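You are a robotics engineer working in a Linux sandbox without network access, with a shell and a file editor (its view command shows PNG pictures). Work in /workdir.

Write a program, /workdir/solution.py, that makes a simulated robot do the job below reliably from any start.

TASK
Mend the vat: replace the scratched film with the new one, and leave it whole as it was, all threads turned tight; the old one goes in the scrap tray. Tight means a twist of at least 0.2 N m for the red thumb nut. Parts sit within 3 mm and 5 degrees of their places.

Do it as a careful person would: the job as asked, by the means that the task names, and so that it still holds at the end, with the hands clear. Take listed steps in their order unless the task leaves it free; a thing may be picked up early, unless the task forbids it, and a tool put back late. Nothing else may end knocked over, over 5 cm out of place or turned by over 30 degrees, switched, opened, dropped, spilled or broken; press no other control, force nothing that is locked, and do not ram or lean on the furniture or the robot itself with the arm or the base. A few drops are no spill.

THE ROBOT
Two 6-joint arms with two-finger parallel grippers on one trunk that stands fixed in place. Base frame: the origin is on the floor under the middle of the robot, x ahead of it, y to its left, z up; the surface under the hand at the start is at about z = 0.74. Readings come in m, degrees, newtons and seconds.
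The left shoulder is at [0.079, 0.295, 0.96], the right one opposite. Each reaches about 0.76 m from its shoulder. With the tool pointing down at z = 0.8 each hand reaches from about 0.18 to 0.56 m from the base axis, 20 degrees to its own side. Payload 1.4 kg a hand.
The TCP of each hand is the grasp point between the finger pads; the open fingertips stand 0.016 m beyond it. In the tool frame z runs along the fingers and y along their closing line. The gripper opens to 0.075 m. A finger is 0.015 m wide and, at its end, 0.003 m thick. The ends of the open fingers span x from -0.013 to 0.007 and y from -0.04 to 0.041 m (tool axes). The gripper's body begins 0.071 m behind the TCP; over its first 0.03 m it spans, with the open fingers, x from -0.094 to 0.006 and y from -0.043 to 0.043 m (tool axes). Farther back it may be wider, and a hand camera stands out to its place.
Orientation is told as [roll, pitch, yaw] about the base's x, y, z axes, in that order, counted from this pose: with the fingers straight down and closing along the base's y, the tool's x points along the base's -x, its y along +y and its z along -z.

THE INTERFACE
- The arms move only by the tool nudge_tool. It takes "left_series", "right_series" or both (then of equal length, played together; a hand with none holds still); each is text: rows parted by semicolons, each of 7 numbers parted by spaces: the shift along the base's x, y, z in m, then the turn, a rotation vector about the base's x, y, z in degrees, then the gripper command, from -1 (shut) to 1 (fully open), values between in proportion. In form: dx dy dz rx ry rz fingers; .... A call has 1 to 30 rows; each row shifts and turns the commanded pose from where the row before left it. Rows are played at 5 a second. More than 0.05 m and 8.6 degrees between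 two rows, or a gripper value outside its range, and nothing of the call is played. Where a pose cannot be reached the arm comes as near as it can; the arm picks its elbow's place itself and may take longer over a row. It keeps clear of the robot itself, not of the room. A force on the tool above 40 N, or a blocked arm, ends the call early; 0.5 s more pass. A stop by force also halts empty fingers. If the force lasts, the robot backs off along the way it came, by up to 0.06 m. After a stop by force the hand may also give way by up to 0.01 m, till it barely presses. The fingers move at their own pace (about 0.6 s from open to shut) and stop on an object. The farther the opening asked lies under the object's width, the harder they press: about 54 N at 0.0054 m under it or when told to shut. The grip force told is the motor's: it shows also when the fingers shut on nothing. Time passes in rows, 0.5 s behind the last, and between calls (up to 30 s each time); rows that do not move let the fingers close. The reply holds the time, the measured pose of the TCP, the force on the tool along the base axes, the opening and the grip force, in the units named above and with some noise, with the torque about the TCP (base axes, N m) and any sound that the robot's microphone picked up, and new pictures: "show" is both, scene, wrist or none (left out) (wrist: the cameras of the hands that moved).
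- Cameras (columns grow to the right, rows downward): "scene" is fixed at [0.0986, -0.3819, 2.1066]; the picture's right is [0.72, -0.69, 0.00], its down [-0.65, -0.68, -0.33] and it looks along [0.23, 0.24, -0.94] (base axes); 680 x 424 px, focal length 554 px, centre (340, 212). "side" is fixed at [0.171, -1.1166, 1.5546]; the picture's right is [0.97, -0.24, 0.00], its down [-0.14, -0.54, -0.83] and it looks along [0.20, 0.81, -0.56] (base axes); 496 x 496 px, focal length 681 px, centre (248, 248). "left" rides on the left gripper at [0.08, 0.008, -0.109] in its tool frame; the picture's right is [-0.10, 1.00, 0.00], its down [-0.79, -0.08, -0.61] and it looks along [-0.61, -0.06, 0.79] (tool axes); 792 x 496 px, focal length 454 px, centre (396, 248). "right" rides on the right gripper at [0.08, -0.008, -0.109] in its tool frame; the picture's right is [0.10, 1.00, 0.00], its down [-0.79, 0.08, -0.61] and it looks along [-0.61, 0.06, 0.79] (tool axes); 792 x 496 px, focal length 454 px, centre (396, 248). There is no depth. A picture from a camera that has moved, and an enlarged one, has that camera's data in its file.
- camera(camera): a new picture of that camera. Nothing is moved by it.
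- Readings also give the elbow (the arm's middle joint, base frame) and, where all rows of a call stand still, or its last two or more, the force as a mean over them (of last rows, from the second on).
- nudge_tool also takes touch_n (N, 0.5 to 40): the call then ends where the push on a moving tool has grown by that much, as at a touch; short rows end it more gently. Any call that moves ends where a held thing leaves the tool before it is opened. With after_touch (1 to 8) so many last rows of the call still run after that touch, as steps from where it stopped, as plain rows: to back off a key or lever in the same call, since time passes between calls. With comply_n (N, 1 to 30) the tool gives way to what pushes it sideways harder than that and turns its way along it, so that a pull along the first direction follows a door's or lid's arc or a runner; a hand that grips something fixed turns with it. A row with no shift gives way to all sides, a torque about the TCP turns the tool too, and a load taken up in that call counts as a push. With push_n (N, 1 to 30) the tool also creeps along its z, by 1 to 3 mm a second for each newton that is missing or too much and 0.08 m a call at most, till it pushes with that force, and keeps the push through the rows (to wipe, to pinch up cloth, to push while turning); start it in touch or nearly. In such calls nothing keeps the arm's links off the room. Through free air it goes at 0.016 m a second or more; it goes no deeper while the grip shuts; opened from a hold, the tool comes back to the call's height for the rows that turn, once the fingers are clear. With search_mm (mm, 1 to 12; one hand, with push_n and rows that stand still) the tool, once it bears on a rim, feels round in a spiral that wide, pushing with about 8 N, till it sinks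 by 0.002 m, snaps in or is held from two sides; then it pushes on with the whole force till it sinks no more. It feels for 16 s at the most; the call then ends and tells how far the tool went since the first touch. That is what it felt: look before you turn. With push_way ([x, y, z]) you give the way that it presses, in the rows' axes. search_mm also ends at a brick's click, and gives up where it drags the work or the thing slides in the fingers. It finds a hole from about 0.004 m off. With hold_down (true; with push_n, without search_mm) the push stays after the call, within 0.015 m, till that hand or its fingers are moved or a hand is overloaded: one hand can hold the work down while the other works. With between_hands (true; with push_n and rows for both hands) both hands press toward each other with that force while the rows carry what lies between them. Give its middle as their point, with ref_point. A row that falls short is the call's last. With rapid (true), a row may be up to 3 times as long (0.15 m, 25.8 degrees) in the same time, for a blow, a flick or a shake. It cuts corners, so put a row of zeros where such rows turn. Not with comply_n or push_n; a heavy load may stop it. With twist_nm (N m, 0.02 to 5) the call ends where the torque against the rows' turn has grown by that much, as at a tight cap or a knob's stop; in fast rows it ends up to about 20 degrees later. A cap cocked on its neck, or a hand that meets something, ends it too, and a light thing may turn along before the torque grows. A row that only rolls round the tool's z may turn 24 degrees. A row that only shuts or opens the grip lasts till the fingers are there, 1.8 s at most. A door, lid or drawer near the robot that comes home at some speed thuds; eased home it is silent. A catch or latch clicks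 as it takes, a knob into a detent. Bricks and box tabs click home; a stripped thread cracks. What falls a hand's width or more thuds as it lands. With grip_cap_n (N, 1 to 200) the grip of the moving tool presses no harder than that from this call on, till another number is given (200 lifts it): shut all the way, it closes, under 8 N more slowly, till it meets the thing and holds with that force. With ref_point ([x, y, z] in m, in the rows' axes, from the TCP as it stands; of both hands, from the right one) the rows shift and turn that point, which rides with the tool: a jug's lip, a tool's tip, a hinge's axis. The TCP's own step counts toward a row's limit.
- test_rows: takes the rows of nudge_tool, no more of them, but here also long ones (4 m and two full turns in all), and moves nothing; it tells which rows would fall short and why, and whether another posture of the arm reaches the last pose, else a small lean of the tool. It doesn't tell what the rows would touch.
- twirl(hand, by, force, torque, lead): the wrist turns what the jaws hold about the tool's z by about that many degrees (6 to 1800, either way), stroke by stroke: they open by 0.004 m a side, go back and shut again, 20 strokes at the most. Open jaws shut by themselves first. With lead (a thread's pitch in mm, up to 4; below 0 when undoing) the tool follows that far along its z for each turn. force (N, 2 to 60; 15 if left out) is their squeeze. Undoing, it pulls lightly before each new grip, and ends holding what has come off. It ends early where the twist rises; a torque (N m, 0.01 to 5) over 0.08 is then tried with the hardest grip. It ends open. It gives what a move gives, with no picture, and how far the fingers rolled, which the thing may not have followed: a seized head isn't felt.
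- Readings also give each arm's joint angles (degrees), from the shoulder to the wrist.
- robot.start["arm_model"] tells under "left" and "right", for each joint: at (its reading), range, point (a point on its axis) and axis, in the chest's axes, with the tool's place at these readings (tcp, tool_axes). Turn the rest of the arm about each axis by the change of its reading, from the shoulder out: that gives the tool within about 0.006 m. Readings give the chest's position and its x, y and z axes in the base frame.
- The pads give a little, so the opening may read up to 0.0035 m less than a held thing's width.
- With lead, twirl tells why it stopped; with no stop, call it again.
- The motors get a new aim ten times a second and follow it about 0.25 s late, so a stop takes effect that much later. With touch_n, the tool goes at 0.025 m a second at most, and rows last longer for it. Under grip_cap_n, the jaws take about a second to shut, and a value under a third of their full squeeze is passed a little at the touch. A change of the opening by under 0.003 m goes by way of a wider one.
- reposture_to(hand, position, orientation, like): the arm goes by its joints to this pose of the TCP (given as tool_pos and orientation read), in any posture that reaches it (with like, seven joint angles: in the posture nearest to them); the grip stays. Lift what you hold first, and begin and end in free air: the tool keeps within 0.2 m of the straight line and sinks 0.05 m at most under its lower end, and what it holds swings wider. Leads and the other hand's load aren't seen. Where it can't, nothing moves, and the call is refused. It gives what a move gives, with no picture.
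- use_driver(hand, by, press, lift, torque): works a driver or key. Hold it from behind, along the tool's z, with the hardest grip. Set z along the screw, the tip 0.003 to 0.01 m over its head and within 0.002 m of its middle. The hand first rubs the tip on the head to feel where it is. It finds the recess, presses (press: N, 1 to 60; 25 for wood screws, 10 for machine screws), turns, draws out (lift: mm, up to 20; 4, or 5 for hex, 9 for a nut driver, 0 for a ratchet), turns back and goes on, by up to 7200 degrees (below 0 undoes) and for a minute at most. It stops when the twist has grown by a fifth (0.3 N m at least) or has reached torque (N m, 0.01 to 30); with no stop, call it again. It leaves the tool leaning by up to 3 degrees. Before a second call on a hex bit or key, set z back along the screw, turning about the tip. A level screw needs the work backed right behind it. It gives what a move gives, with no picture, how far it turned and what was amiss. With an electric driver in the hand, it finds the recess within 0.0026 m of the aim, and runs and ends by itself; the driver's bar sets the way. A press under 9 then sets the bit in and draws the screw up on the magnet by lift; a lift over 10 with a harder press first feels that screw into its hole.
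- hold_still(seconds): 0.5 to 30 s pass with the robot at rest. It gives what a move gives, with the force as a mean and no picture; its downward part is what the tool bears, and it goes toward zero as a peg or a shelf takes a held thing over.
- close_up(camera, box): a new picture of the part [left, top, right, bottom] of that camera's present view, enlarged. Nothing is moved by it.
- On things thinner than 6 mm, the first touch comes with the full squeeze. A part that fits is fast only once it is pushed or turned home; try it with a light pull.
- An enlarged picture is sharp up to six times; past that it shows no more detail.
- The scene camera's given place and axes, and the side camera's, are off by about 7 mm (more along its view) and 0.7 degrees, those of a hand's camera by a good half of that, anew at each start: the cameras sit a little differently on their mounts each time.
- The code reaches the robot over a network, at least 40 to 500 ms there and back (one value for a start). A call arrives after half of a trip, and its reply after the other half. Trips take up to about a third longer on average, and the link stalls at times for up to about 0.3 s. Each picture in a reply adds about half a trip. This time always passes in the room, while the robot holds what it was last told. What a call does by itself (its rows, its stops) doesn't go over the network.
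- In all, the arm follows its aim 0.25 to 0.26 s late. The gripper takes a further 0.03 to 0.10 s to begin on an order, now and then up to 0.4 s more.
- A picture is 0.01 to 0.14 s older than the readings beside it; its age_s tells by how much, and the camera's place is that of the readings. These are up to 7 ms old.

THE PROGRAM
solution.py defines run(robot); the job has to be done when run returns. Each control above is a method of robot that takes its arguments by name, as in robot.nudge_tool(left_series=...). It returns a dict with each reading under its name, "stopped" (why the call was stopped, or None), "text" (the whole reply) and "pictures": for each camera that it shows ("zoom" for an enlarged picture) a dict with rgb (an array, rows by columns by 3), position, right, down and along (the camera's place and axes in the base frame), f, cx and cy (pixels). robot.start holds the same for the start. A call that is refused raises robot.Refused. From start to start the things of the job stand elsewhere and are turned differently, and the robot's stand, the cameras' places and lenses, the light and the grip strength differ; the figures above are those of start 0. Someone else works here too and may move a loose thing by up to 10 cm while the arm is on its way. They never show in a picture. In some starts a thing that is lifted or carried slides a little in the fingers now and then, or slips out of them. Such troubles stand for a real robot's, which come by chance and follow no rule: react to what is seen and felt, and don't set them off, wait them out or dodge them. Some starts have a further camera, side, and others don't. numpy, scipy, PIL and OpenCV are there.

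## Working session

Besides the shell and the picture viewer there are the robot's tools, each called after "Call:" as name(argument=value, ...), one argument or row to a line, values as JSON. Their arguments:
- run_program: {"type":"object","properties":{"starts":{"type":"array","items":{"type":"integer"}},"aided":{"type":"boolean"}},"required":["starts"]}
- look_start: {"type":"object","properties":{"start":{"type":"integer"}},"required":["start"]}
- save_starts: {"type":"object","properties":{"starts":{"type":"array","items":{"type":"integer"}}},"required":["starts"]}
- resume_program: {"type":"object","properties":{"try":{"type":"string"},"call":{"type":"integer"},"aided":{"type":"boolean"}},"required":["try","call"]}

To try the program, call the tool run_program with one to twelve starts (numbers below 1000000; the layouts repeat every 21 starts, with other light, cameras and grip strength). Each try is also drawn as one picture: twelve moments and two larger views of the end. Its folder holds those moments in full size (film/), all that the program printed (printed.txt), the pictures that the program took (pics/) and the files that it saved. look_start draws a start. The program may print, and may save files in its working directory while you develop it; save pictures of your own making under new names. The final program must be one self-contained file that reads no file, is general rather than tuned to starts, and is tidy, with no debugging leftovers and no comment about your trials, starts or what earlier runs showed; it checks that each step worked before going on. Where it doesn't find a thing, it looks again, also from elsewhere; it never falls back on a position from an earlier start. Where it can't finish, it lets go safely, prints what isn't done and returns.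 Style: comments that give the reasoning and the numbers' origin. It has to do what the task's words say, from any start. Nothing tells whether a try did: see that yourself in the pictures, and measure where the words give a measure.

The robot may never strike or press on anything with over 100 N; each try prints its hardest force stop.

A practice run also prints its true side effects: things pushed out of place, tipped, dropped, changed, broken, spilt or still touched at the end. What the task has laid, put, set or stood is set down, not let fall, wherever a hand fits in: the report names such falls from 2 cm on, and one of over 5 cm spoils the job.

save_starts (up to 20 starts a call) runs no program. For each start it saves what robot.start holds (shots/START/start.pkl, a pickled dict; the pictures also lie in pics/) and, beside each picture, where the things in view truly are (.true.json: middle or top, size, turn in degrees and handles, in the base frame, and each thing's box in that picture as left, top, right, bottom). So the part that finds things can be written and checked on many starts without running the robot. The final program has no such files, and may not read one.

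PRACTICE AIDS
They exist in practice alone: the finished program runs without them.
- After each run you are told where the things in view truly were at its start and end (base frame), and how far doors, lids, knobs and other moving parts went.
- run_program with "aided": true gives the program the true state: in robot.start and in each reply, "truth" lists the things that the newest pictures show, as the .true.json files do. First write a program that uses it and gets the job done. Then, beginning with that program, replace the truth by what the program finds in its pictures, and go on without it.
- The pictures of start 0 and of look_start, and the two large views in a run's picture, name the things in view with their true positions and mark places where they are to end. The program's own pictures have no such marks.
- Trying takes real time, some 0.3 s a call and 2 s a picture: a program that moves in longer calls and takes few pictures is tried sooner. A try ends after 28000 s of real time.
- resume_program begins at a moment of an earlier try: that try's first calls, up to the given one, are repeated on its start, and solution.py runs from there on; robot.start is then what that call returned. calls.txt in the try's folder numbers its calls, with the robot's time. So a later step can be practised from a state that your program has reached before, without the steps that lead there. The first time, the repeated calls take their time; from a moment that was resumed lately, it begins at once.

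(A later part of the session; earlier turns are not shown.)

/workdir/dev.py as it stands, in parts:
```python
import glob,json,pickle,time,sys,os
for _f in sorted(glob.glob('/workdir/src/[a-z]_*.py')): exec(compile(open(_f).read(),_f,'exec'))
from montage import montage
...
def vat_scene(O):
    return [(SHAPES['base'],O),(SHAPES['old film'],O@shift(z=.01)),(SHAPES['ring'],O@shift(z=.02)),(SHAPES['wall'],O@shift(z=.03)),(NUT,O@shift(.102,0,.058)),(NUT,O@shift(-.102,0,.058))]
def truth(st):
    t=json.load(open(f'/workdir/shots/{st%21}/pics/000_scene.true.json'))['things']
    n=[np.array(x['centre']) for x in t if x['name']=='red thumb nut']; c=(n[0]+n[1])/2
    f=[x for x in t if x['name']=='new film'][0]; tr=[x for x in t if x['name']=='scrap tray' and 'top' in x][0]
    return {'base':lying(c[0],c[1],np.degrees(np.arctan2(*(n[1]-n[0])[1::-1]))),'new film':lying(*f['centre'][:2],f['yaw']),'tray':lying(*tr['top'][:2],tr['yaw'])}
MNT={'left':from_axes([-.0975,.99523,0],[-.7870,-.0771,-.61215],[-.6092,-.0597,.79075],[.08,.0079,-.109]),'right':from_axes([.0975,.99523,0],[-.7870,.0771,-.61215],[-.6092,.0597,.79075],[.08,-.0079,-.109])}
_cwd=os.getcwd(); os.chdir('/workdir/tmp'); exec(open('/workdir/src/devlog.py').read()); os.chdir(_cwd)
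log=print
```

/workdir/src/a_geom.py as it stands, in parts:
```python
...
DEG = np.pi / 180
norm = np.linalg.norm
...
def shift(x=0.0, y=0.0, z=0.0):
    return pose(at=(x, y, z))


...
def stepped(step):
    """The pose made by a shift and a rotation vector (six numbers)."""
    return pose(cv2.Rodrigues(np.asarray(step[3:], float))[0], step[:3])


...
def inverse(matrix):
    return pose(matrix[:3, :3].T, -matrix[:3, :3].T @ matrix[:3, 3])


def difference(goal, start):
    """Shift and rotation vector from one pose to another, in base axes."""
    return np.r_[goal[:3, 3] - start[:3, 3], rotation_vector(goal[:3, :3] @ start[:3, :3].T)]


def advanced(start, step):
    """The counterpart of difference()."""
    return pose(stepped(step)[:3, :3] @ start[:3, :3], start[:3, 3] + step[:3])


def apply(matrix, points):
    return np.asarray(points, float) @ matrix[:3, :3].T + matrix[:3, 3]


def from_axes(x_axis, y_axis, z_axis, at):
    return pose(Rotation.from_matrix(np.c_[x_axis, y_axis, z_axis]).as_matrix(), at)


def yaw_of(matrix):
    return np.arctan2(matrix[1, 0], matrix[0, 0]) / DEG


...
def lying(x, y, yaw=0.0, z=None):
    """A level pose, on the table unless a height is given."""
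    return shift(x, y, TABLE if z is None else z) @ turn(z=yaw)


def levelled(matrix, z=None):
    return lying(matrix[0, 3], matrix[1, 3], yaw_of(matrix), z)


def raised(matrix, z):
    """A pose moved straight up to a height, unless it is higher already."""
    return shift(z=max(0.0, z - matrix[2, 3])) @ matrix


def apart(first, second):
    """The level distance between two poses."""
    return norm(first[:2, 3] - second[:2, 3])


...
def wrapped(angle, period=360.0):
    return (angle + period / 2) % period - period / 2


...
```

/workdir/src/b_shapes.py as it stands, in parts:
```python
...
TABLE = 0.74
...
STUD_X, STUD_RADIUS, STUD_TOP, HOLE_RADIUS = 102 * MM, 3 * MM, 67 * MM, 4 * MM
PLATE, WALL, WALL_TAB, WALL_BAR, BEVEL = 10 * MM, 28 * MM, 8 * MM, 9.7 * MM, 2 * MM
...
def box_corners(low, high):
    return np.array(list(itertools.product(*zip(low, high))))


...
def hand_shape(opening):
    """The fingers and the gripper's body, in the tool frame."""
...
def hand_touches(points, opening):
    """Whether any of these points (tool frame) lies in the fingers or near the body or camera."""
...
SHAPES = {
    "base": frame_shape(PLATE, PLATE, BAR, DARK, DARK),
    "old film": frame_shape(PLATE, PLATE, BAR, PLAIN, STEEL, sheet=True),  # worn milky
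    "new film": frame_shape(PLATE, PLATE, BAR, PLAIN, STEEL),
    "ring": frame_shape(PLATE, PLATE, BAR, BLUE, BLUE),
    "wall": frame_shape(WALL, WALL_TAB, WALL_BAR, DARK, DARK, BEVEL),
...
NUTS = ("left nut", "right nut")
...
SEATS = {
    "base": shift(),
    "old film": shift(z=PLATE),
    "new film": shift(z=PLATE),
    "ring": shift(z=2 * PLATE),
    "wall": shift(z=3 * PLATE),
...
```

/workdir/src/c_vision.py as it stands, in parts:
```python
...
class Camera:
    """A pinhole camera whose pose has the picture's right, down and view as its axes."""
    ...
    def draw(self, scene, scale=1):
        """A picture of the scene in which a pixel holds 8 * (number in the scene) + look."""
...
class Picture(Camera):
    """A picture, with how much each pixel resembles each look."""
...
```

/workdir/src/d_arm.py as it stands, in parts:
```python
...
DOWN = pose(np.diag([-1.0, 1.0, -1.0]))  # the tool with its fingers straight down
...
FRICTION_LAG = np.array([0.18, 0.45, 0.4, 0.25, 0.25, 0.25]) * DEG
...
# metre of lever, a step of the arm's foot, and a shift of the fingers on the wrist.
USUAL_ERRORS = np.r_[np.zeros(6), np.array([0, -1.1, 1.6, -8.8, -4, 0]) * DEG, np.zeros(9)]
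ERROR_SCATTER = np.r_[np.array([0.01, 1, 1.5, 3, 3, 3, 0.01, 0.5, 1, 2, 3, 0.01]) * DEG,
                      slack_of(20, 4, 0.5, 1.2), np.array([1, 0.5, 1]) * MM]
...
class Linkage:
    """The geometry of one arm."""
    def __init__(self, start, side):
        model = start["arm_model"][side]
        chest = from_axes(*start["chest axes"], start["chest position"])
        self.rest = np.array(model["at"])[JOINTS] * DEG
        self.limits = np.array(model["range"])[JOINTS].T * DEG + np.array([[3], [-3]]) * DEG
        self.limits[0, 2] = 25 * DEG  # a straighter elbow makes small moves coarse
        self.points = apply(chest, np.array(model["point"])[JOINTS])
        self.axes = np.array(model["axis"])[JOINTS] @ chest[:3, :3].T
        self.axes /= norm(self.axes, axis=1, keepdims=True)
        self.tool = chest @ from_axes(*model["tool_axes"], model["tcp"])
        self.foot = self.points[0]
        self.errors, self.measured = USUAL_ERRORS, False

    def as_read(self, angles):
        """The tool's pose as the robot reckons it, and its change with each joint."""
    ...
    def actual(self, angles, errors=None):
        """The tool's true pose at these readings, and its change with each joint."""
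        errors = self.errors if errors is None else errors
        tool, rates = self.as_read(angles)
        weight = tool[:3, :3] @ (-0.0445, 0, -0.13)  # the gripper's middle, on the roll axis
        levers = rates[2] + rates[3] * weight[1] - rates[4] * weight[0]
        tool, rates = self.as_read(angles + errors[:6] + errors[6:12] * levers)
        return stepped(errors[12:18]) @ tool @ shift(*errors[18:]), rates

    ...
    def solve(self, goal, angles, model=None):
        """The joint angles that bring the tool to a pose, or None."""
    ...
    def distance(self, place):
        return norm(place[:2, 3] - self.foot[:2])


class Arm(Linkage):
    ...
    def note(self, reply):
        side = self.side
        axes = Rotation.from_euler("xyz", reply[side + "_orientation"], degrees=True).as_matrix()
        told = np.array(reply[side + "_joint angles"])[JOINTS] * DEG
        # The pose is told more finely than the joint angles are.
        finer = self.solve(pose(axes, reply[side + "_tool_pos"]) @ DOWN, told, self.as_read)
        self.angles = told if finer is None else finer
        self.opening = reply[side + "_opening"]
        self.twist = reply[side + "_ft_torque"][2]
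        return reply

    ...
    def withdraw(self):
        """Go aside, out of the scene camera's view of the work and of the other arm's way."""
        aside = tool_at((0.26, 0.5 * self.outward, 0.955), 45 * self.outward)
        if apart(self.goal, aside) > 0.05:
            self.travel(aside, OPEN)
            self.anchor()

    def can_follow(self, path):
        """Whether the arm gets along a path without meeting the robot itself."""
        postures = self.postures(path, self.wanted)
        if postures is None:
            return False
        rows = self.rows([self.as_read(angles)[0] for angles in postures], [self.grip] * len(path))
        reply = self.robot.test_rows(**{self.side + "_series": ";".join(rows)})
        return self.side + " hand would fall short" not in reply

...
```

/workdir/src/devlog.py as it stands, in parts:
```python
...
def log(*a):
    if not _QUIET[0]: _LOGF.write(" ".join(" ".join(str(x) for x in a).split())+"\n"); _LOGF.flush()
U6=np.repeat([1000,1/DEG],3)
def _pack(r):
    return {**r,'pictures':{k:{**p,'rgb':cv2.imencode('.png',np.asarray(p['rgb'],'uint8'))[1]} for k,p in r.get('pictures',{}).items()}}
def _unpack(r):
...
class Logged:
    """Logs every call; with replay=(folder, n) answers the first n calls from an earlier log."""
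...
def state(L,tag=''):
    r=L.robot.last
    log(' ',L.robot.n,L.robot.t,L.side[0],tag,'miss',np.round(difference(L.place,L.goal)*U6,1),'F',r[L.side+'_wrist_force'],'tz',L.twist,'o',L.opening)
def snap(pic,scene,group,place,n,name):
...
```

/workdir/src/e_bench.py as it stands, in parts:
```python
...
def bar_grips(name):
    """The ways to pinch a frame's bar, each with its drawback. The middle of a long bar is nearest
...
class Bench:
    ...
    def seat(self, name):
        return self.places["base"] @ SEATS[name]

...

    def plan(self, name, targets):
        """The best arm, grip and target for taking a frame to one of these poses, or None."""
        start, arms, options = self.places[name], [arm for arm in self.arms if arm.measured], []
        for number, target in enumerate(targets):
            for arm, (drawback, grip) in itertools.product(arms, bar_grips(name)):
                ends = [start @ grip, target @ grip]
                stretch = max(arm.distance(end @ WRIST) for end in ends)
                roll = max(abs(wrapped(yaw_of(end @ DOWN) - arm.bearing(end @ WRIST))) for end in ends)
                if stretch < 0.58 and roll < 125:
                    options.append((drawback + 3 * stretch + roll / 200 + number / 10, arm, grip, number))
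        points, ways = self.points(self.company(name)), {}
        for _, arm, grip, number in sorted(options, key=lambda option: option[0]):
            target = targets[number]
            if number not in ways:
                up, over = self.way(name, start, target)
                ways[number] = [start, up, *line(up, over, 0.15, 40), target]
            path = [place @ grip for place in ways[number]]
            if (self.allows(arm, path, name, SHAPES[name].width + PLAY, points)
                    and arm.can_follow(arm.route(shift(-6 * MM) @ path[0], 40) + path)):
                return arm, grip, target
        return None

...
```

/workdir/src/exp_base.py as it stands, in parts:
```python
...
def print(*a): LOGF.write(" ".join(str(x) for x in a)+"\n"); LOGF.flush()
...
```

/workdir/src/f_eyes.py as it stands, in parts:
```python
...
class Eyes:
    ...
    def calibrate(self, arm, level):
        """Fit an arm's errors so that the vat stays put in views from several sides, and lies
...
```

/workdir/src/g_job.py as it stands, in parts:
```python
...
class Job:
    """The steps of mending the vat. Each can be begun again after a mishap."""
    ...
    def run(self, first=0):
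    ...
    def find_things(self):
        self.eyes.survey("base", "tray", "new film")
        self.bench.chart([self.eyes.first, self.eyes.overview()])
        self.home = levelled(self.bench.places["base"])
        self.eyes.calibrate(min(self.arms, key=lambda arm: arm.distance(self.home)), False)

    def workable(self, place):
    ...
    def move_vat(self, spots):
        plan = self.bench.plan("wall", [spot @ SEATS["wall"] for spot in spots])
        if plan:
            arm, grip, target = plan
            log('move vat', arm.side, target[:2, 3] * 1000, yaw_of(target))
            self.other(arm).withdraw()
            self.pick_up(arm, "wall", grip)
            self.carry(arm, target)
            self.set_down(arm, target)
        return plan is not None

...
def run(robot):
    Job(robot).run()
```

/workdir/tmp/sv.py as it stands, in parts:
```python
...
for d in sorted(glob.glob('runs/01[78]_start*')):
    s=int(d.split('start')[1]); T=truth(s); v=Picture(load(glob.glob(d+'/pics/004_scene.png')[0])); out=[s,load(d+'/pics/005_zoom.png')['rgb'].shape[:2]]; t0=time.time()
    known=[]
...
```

```bash
cd /workdir && cat > ed.py <<'E'
def sub(f,a,b,n=1):
    import glob
    f=glob.glob('/workdir/src/'+f+'*.py')[0] if '/' not in f and '.' not in f else f
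    s=open(f).read(); assert s.count(a)==n,(f,a,s.count(a)); open(f,'w').write(s.replace(a,b))
def between(f,a,b,new):
    import glob
    f=glob.glob('/workdir/src/'+f+'*.py')[0]
    s=open(f).read(); i=s.index(a); j=s.index(b,i); open(f,'w').write(s[:i]+new+s[j:])
E
python3 - <<'E'
from ed import *
sub('e_','''    def plan(self, name, targets):''','''    def plan(self, name, targets, arms=None):''')
sub('e_','''        start, arms, options = self.places[name], [arm for arm in self.arms if arm.measured], []
''','''        start, options = self.places[name], []
''')
sub('e_','itertools.product(arms, bar_grips(name))','itertools.product(arms or self.arms, bar_grips(name))')
sub('g_','''[spot @ SEATS["wall"] for spot in spots])''','''[spot @ SEATS["wall"] for spot in spots],
                               [arm for arm in self.arms if arm.measured])''')
sub('g_','''        self.eyes.calibrate(min(self.arms, key=lambda arm: arm.distance(self.home)), False)
''','''        nearer, farther = sorted(self.arms, key=lambda arm: arm.distance(self.home))
        self.eyes.calibrate(nearer, False)
        farther.errors[FOOT] = nearer.errors[FOOT]  # mostly the scene camera's error, so the same for both
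''')
sub('d_','self.errors, self.measured = USUAL_ERRORS, False','self.errors, self.measured = USUAL_ERRORS.copy(), False')
sub('d_','''USUAL_ERRORS = np.r_''','''OFFSETS, SAGS, FOOT, FINGERS = slice(0, 6), slice(6, 12), slice(12, 18), slice(18, 21)
USUAL_ERRORS = np.r_''')
sub('d_','errors[:6] + errors[6:12] * levers','errors[OFFSETS] + errors[SAGS] * levers')
sub('d_','stepped(errors[12:18]) @ tool @ shift(*errors[18:])','stepped(errors[FOOT]) @ tool @ shift(*errors[FINGERS])')
E
cat > mock.py <<'E'
import sys,os,glob,json,pickle,time,traceback
S=int(sys.argv[1]); os.makedirs(f'/workdir/tmp/mock{S}',exist_ok=True); os.chdir(f'/workdir/tmp/mock{S}')
for f in sorted(glob.glob('/workdir/src/[a-z]_*.py'))+['/workdir/src/devlog.py']: exec(compile(open(f).read(),f,'exec'))
cv2.setNumThreads(1)
if not os.environ.get('SNAP'): snap=lambda *a:None; _pack=lambda r:{}
rng=np.random.default_rng(S)
def load(f):
    p=json.load(open(f+'.json')); p['rgb']=cv2.imread(f+'.png')[...,::-1].copy(); return p
def truth(st):
    t=json.load(open(f'/workdir/shots/{st%21}/pics/000_scene.true.json'))['things']
    n=sorted([np.array(x['centre']) for x in t if x['name']=='red thumb nut'],key=lambda p:-p[1]); c=(n[0]+n[1])/2
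    f=[x for x in t if x['name']=='new film'][0]; tr=[x for x in t if x['name']=='scrap tray' and 'top' in x][0]
    O=lying(c[0],c[1],np.degrees(np.arctan2(*(n[1]-n[0])[1::-1])))
    return {**{k:O@v for k,v in SEATS.items()},'new film':lying(*f['centre'][:2],f['yaw']),'tray':lying(*tr['top'][:2],tr['yaw'])}
COL=np.array([(150,128,90),(40,38,36),(30,70,150),(170,35,28),(205,205,200),(60,60,60),(0,0,0),(0,0,0)],float)
class Mock:
    class Refused(Exception): pass
    def __init__(s):
        s.start=pickle.load(open(f'/workdir/shots/{S%21}/start.pkl','rb')); s.P=truth(S); s.t=0; s.tests=0
        runs={int(d.split('start')[1])%21:d for d in glob.glob('/workdir/runs/01[78]_start*')}
        like=S%21 if S%21 in runs else {12:9,14:9,15:9,19:9,16:2,18:3,20:8}[S%21]
        s.cam=load(runs[like]+'/pics/004_scene'); v=Picture(s.cam)
        m=cv2.dilate(v.draw([(SHAPES[k],p) for k,p in truth(like).items()]),np.ones((27,27)))>0
        m&=cv2.dilate((cv2.morphologyEx(v.wood.astype('uint8'),cv2.MORPH_OPEN,np.ones((5,5)))),np.ones((1,1)))==0
        n,lab,st,_=cv2.connectedComponentsWithStats(cv2.morphologyEx(v.wood.astype('uint8'),cv2.MORPH_OPEN,np.ones((9,9))))
        hull=cv2.fillConvexPoly(np.zeros(m.shape,'uint8'),cv2.convexHull(cv2.findNonZero((lab==1+st[1:,4].argmax()).astype('uint8'))),1)>0
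        s.woodc=np.median(s.cam['rgb'][v.wood],0); s.cam['rgb'][(cv2.dilate(m.astype('uint8'),np.ones((5,5)))>0)&hull]=s.woodc
        s.A={}
        for side in('left','right'):
            a=Linkage(s.start,side); sc=ERROR_SCATTER.copy(); sc[12:14]=.003; a.errors=USUAL_ERRORS+sc*rng.normal(size=21)*.7
            a.q=a.rest.copy(); a.aim=a.tool.copy(); a.o=.075; a.held=None; a.mount=inverse(a.tool)@Picture(s.start['pictures'][side]).place; a.tz=0; s.A[side]=a
        s.und={k:0. for k in NUTS}; s.on=['base','old film','ring','wall']
        s.start={**s.start,'pictures':{k:s.pic(k) for k in('scene','left','right')}}
    def T(s,a): return a.actual(a.q)[0]
    def pic(s,name,box=None):
        if name=='scene':
            d=dict(s.cam); bg=d['rgb'].astype(float); place=from_axes(d['right'],d['down'],d['along'],d['position'])
            if box:
                k=min(680/(box[2]-box[0]),424/(box[3]-box[1])); x0=(box[0]+box[2])/2-340/k; y0=(box[1]+box[3])/2-212/k
                bg=cv2.warpAffine(bg,np.array([[k,0,-k*x0],[0,k,-k*y0]]),(680,424)); d.update(f=d['f']*k,cx=(d['cx']-x0)*k,cy=(d['cy']-y0)*k)
        else:
            a=s.A[name]; place=s.T(a)@a.mount; t=a.as_read(a.q)[0]@a.mount; bg=np.zeros((496,792,3))+COL[0]
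            d=dict(f=454,cx=396,cy=248,right=t[:3,0],down=t[:3,1],along=t[:3,2],position=t[:3,3])
        c=Camera(place,d['f'],(d['cx']-.5,d['cy']-.5),bg.shape[1::-1])
        sc=[(SHAPES[k],p) for k,p in sorted(s.P.items(),key=lambda x:0 if x[0]=='tray' else x[1][2,3])]+[(hand_shape(a.o),s.T(a)) for a in s.A.values()]
        L=c.draw(sc,2)%8; im=cv2.resize(bg.astype('uint8'),None,fx=2,fy=2); im[L>0]=COL[L[L>0]]
        d['rgb']=cv2.resize(im,None,fx=.5,fy=.5,interpolation=cv2.INTER_AREA); return d
    def reply(s,stopped=None):
        r={'stopped':stopped,'text':'','t':round(s.t,1)}
        for k,a in s.A.items():
            T=a.as_read(a.q)[0]
            r.update({k+'_tool_pos':T[:3,3],k+'_orientation':Rotation.from_matrix((T@DOWN)[:3,:3]).as_euler('xyz',degrees=True),k+'_joint angles':np.insert(a.q/DEG,2,0),k+'_opening':round(a.o,4),k+'_ft_torque':[0,0,a.tz],k+'_wrist_force':[0,0,0]})
        return r
    def camera(s,camera): s.t+=.3; return {'pictures':{camera:s.pic(camera)}}
    def close_up(s,camera,box): return {'pictures':{'zoom':s.pic(camera,box)}}
    def hold_still(s,seconds): s.t+=seconds+.7; return s.reply()
    def reposture_to(s,hand,position,orientation,like): s.t+=1; return s.reply()
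    def blocked(s,a,T):
        pts=np.vstack([box_corners((-.094,-.045,-.16),(.01,.045,-.06)),box_corners((.05,-.025,-.14),(.1,.025,-.095)),[(0,0,0)]]); p=apply(T,pts)
        if ((p[:,0]<.125)&(abs(p[:,1])<.42)&(p[:,2]<.93)).any(): return 'body'
        for b in s.A.values():
            if b is not a and norm(p[:,None]-apply(b.as_read(b.q)[0],pts),axis=2).min()<.035: return 'other arm'
    def test_rows(s,**k):
        s.tests+=1
        (key,txt),=k.items(); side=key[:-7]; a=s.A[side]; T=a.aim; assert txt.count(';')<30
        for row in txt.split(';'):
            v=np.array(row.split(),float); T=advanced(T,np.r_[v[:3],v[3:6]*DEG])
            if s.blocked(a,T): return {side+' hand would fall short':s.blocked(a,T)}
        return {}
    def nudge_tool(s,rapid=False,twist_nm=None,grip_cap_n=None,touch_n=None,**k):
        (key,txt),=k.items(); a=s.A[key[:-7]]; s.t+=.7; assert txt.count(';')<30
        for row in txt.split(';'):
            v=np.array(row.split(),float); s.t+=.2; assert norm(v[:3])<=.05*(1+2*rapid) and norm(v[3:6])<=8.6*(1+2*rapid) and abs(v[6])<=1
            a.aim=advanced(a.aim,np.r_[v[:3],v[3:6]*DEG]); c=a.solve(a.aim,a.q,a.as_read); T0=s.T(a)
            if s.blocked(a,a.aim): log('MOCK BLOCKED',s.blocked(a,a.aim))
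            q=np.clip(a.q,c-FRICTION_LAG,c+FRICTION_LAG); a.q=q+(abs(q-a.q)>1e-4)*rng.normal(size=6)*.05*DEG
            s.physics(a,T0,min(.075,.038*(v[6]+1)))
            if twist_nm and a.tz>twist_nm: a.aim=a.as_read(a.q)[0]; return s.reply('the torque grew')
        return s.reply()
    def physics(s,a,T0,want):
        T=s.T(a); a.tz=0; B=s.P['base']
        if a.held and want>a.o:
            n=a.held; a.held=None
            if n not in NUTS or s.und[n] is None:
                z=s.floor(n,s.P[n]) if not (n=='wall' and a.fixed) else s.P[n][2,3]
                if s.P[n][2,3]-z>.004: log('MOCK DROP',n,s.P[n][2,3]-z)
                s.put(n,levelled(s.P[n],z))
                if n not in NUTS and n not in s.on and apart(s.P[n],B)<.003: s.on.append(n)
        if not a.held:
            if want<a.o:
                for n in sorted(s.P,key=lambda n:n!='wall'):
                    p=apply(inverse(T)@s.P[n],SHAPES[n].edges[:,:3]); p=p[(abs(p[:,0]+2)<.0)|((p[:,0]>-.012)&(p[:,0]<.007)&(p[:,2]<.014)&(p[:,2]>-.01)&(abs(p[:,1])<a.o/2))]
                    if len(p) and want<.005:
                        w=np.ptp(p[:,1]); a.held=n; a.o=max(w,.0097); a.fixed=n=='wall' and w>.02
                        a.load=shift(y=-(p[:,1].max()+p[:,1].min())/2)@inverse(T)@s.P[n]; break
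            if not a.held: a.o=want
        for n in s.P:
            if n!=a.held and not (a.held and a.fixed) and hand_touches(apply(inverse(T@shift(z=-.002))@s.P[n],SHAPES[n].edges[:,:3]),a.o+.002): log('MOCK NEAR',n)
        n=a.held
        if not n or a.fixed: return
        P=T@a.load; up=0
        if n in NUTS:
            d=wrapped(yaw_of(T@DOWN)-yaw_of(T0@DOWN))/360; seat=B@SEATS[n]
            if s.und[n] is None and apart(P,seat)<.002 and P[2,3]<seat[2,3]+.0065 and d<-.005: s.und[n]=6.
            if s.und[n] is not None and s.und[n]>6.1 and P[2,3]>seat[2,3]+.0095: s.und[n]=None
            if s.und[n] is not None:
                u=s.und[n]+d; a.tz=.6 if u<0 else .25 if u<.05 and d<0 else 0; s.und[n]=u=min(max(u,0),6.5); s.P[n]=seat@shift(z=u*.001)
                up=s.P[n][2,3]-P[2,3]
                if u>6.1: up=max(up,0)
                if apart(P,seat)>.004: log('MOCK OFFAXIS',apart(P,seat))
                a.q=a.solve(shift(z=up)@T,a.q,a.actual); return
        if n in s.on and not s.whole(n) and P[2,3]>B[2,3]+STUD_TOP-(.02 if n=='wall' else 0): s.on.remove(n)
        if n in s.on and not s.whole(n):
            e=difference(B,P)*(1,1,0,0,0,1); P=advanced(P,e)
            if norm(e[:2])>.005: log('MOCK DRAG',n,e*U6)
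        P=raised(P,s.floor(n,P)); s.put(n,P); a.q=a.solve(P@inverse(a.load),a.q,a.actual)
    def whole(s,n): return n=='wall' and any(u is not None for u in s.und.values())
    def put(s,n,P):
        if s.whole(n):
            M=P@inverse(s.P[n])
            for k in s.on+[k for k in NUTS if s.und[k] is not None]: s.P[k]=M@s.P[k]
        else: s.P[n]=P
    def floor(s,n,P):
        B=s.P['base']
        if s.whole(n): return TABLE+.03
        if n in s.on: return (B@SEATS[n])[2,3]
        if n in NUTS:
            d=apart(P,B@SEATS[n]); return TABLE+(.064 if d<.0015 or (d<.005 and s.P[n][2,3]<TABLE+.066) else .067 if d<.016 else 0)
        if apart(P,B)<.015:
            if max(apart(P@shift(x),B@shift(x)) for x in(-.102,.102))<.001 and P[2,3]<B[2,3]+STUD_TOP-(.02 if n=='wall' else 0): s.on.append(n); return s.floor(n,P)
            return B[2,3]+STUD_TOP-(.02 if n=='wall' else 0)
        if n=='ring' and apart(P,s.P['wall'])<.02: return TABLE+WALL
        return TABLE+(.004 if apart(P,s.P['tray'])<.015 else 0)
m=Mock(); home=m.P['base'].copy(); t0=time.time()
try: Job(Logged(m)).run()
except Exception: traceback.print_exc()
print(S,'t',round(m.t),'cpu',round(time.time()-t0),'tests',m.tests,m.on,m.und,'home',np.round(difference(m.P['base'],home)*U6)[[0,1,5]],'tray',round(apart(m.P['old film'],m.P['tray'])*1000))
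E
timeout 550 python3 mock.py 0; cut -c1-170 tmp/mock0/out.txt | head -50
```

```text
Could not take off the left nut this time: the left nut does not show where it should be.
Could not take off the right nut this time: the right nut does not show where it should be.
Could not screw the left nut tight this time: the left nut does not show where it should be.
Could not screw the left nut tight this time: the left nut does not show where it should be.
Could not screw the left nut tight this time: the left nut does not show where it should be.
Could not screw the left nut tight this time: the left nut does not show where it should be.
Could not screw the left nut tight this time: the left nut does not show where it should be.
Could not screw the left nut tight this time: the left nut does not show where it should be.
Not done: screw the left nut tight; screw the right nut tight; put the vat back; check the result
0 t 1067 cpu 42 tests 43 ['base', 'new film', 'ring', 'wall'] {'left nut': None, 'right nut': None} home [-136. -156.  -15.] tray 0
mount left 0.93 [ 0.04 0.02 -0.29 0.01 0.01 -0. ]
mount right 0.86 [ 0.02 -0.01 -0.28 -0.02 -0.03 -0.01]
== STEP 0 find the things call 0 t 0 real 0
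confirm base 0.94 1003 [570.32 139.33 740.03] -74.9 0.2
confirm tray 0.9 360 [ 365.12 -321.09 740.04] -98.0 0.6
confirm new film 0.91 514 [364.01 253.99 740. ] -73.0 0.1
confirm base 0.94 1002 [570.31 139.31 740.07] -74.9 0.2
view 16 0.93 878 [15.58 3.93 7.22 1.31 -0.83 0.02]
view 20 0.93 791 [-0.31 -0.05 -0.29 0.52 0.67 -0.21]
view 24 0.93 815 [ 0.95 -0.51 -0.03 0.3 0.98 0.06]
view 28 0.91 607 [0.06 0.24 0.06 0.39 0.7 0.05]
calib left 0.4 tilt 1.0 [ 0. 0.15 0.92 0.44 -1.18 0.77 0. -1.12 1.5 -8.84 -3.62 -0. ] [-2.15 1.66 0.44 -0.01 -0.11 -0.25] [ 0.16 0.16 -0.04]
confirm base 0.94 1003 [570.32 139.33 740.03] -74.9 0.2
== STEP 1 bring the vat in reach of both hands call 31 t 39.9 real 8
move vat left [435. -15.] -90.0
see 37 wall 0.87 456 [ 0.13 0.26 -0.23 -0.12 0.08 -0.06] sd [0.26 0.09 0.16 0.12 0.19 0.08] z 739.3
settle 1 [-0.19 0.05 -0.9 -0.01 0.09 0. ] trim [0. 0. 0. 0. 0. 0.]
41 52.5 l took wall miss [-0.2 0. -0.9 -0. 0.1 0. ] F [0, 0, 0] tz 0 o 0.0097
42 54.4 l moved wall miss [-0.3 0.1 -0.9 -0. 0.1 0. ] F [0, 0, 0] tz 0 o 0.0097
43 57.1 l moved wall miss [-0.8 0.6 -0.6 0.1 0.1 0. ] F [0, 0, 0] tz 0 o 0.0097
44 59.2 l moved wall miss [ 0.2 -0.3 1.2 -0. -0.1 0. ] F [0, 0, 0] tz 0 o 0.0097
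see 48 wall 0.88 463 [-0.14 0.08 -0.72 0.63 0.66 0.04] sd [0.26 0.09 0.16 0.12 0.18 0.07] z 739.3
== STEP 2 measure the left arm call 48 t 63.8 real 9
confirm base 0.91 676 [434.04 -16.35 739.31] -89.9 0.3
view 56 0.93 760 [ 0.38 1.12 -0.47 0.75 0.72 0.07]
view 60 0.93 798 [-0.42 0.77 -2.76 -0.16 0.2 -0.06]
view 64 0.93 781 [-0.14 -0.07 0.16 -0.07 0.07 0.11]
view 68 0.9 586 [-0.11 0.28 -0.25 0.11 -0.01 -0.04]
calib left 0.5 tilt 0.1 [ 0. -0.35 1.05 0.19 -1.21 0.78 -0. -0.88 1.41 -8.79 -3.63 -0. ] [-2.26 -0.62 -4.6 -0.24 -0.3 -0.25] [0.24 0.2 0.32]
confirm base 0.92 676 [433.95 -16.59 740.01] -89.9 0.3
== STEP 3 measure the right arm call 72 t 104.3 real 13
confirm base 0.92 691 [433.92 -16.58 739.95] -89.9 0.3
view 77 0.93 804 [ 6.58 1.82 5.35 1.82 -1.05 -2.39]
view 81 0.9 601 [-0.94 -0.26 -1.34 0.11 -0.03 0.07]
view 85 0.93 791 [-0.15 -0.31 0.05 0.02 -0. -0.11]
view 89 0.94 783 [ 1.06 -0.3 0.07 0.07 0.06 -0.02]
calib right 0.4 tilt 0.1 [ 0. -0.26 0.28 2. 0.14 -1.57 -0. -1.03 1.59 -8.36 -3.9 0. ] [ 4.18 1.84 -1.12 -0.14 -0.23 0.61] [ 0.73 -0.25 0.14]
confirm base 0.92 677 [433.94 -16.59 740.01] -89.9 0.3
== STEP 4 take off the left nut call 92 t 132.0 real 16
see 95 wall 0.92 641 [-0.22 -0.43 0.01 0.04 -0.05 0.01] sd [0.17 0.07 0.1 0.07 0.05 0.04] z 740.0
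settle 3 [-0.25 0.57 -0.23 0.11 0.02 0.08] trim [ 0. 0. 0. 0. -0.02 0. ]
101 146.8 r took wall miss [-0.2 0.6 -0.2 0.1 0. 0.1] F [0, 0, 0] tz 0 o 0.0274
see 105 base 0.94 781 [ 0.08 0.65 0.07 -0.06 0.04 0.06] sd [0.1 0.06 0.11 0.07 0.05 0.04] z 740.1
alone 105 left nut 0.57 42 [ 0.02 -0.1 0. 0. 0. -0. ] sd [0.16 0.21 0.19 0.1 0.1 0.1 ]
settle 0 [-0.5 -0.19 -0.19 0.17 -0.01 -0.02] trim [0. 0. 0. 0. 0. 0.]
107 157.4 l open miss [ 0.8 0.3 0.1 -0. -0.1 0.1] F [0, 0, 0] tz 0 o 0.0366
109 161.6 l undone 0.56 miss [-0.3 0.2 0.1 0.1 0.1 -0.1] F [0, 0, 0] tz 0 o 0.0262
110 164.9 l open miss [-0.3 -0.2 -0.2 0. 0.1 -0.1] F [0, 0, 0] tz 0 o 0.0366
112 169.1 l undone 1.11 miss [-0.1 0.1 -0.2 0. 0. 0.1] F [0, 0, 0] tz 0 o 0.0262
113 172.4 l open miss [ 0.5 -0.4 0.8 -0.1 -0.2 -0. ] F [0, 0, 0] tz 0 o 0.0366
```

```bash
cd /workdir; ls; wc -l src/*.py *.py
```

```text
__pycache__
dev.py
ed.py
mk.sh
mock.py
montage.py
pics
runs
shots
solution.py
src
start0
tmp
   114 src/a_geom.py
   210 src/b_shapes.py
   215 src/c_vision.py
   273 src/d_arm.py
    51 src/devlog.py
    15 src/devrun.py
   192 src/e_bench.py
    45 src/exp_base.py
   148 src/f_eyes.py
   525 src/g_job.py
    42 src/kin0.py
   109 src/vis0.py
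    25 dev.py
     8 ed.py
   137 mock.py
    17 montage.py
  1740 solution.py
  3866 total
```

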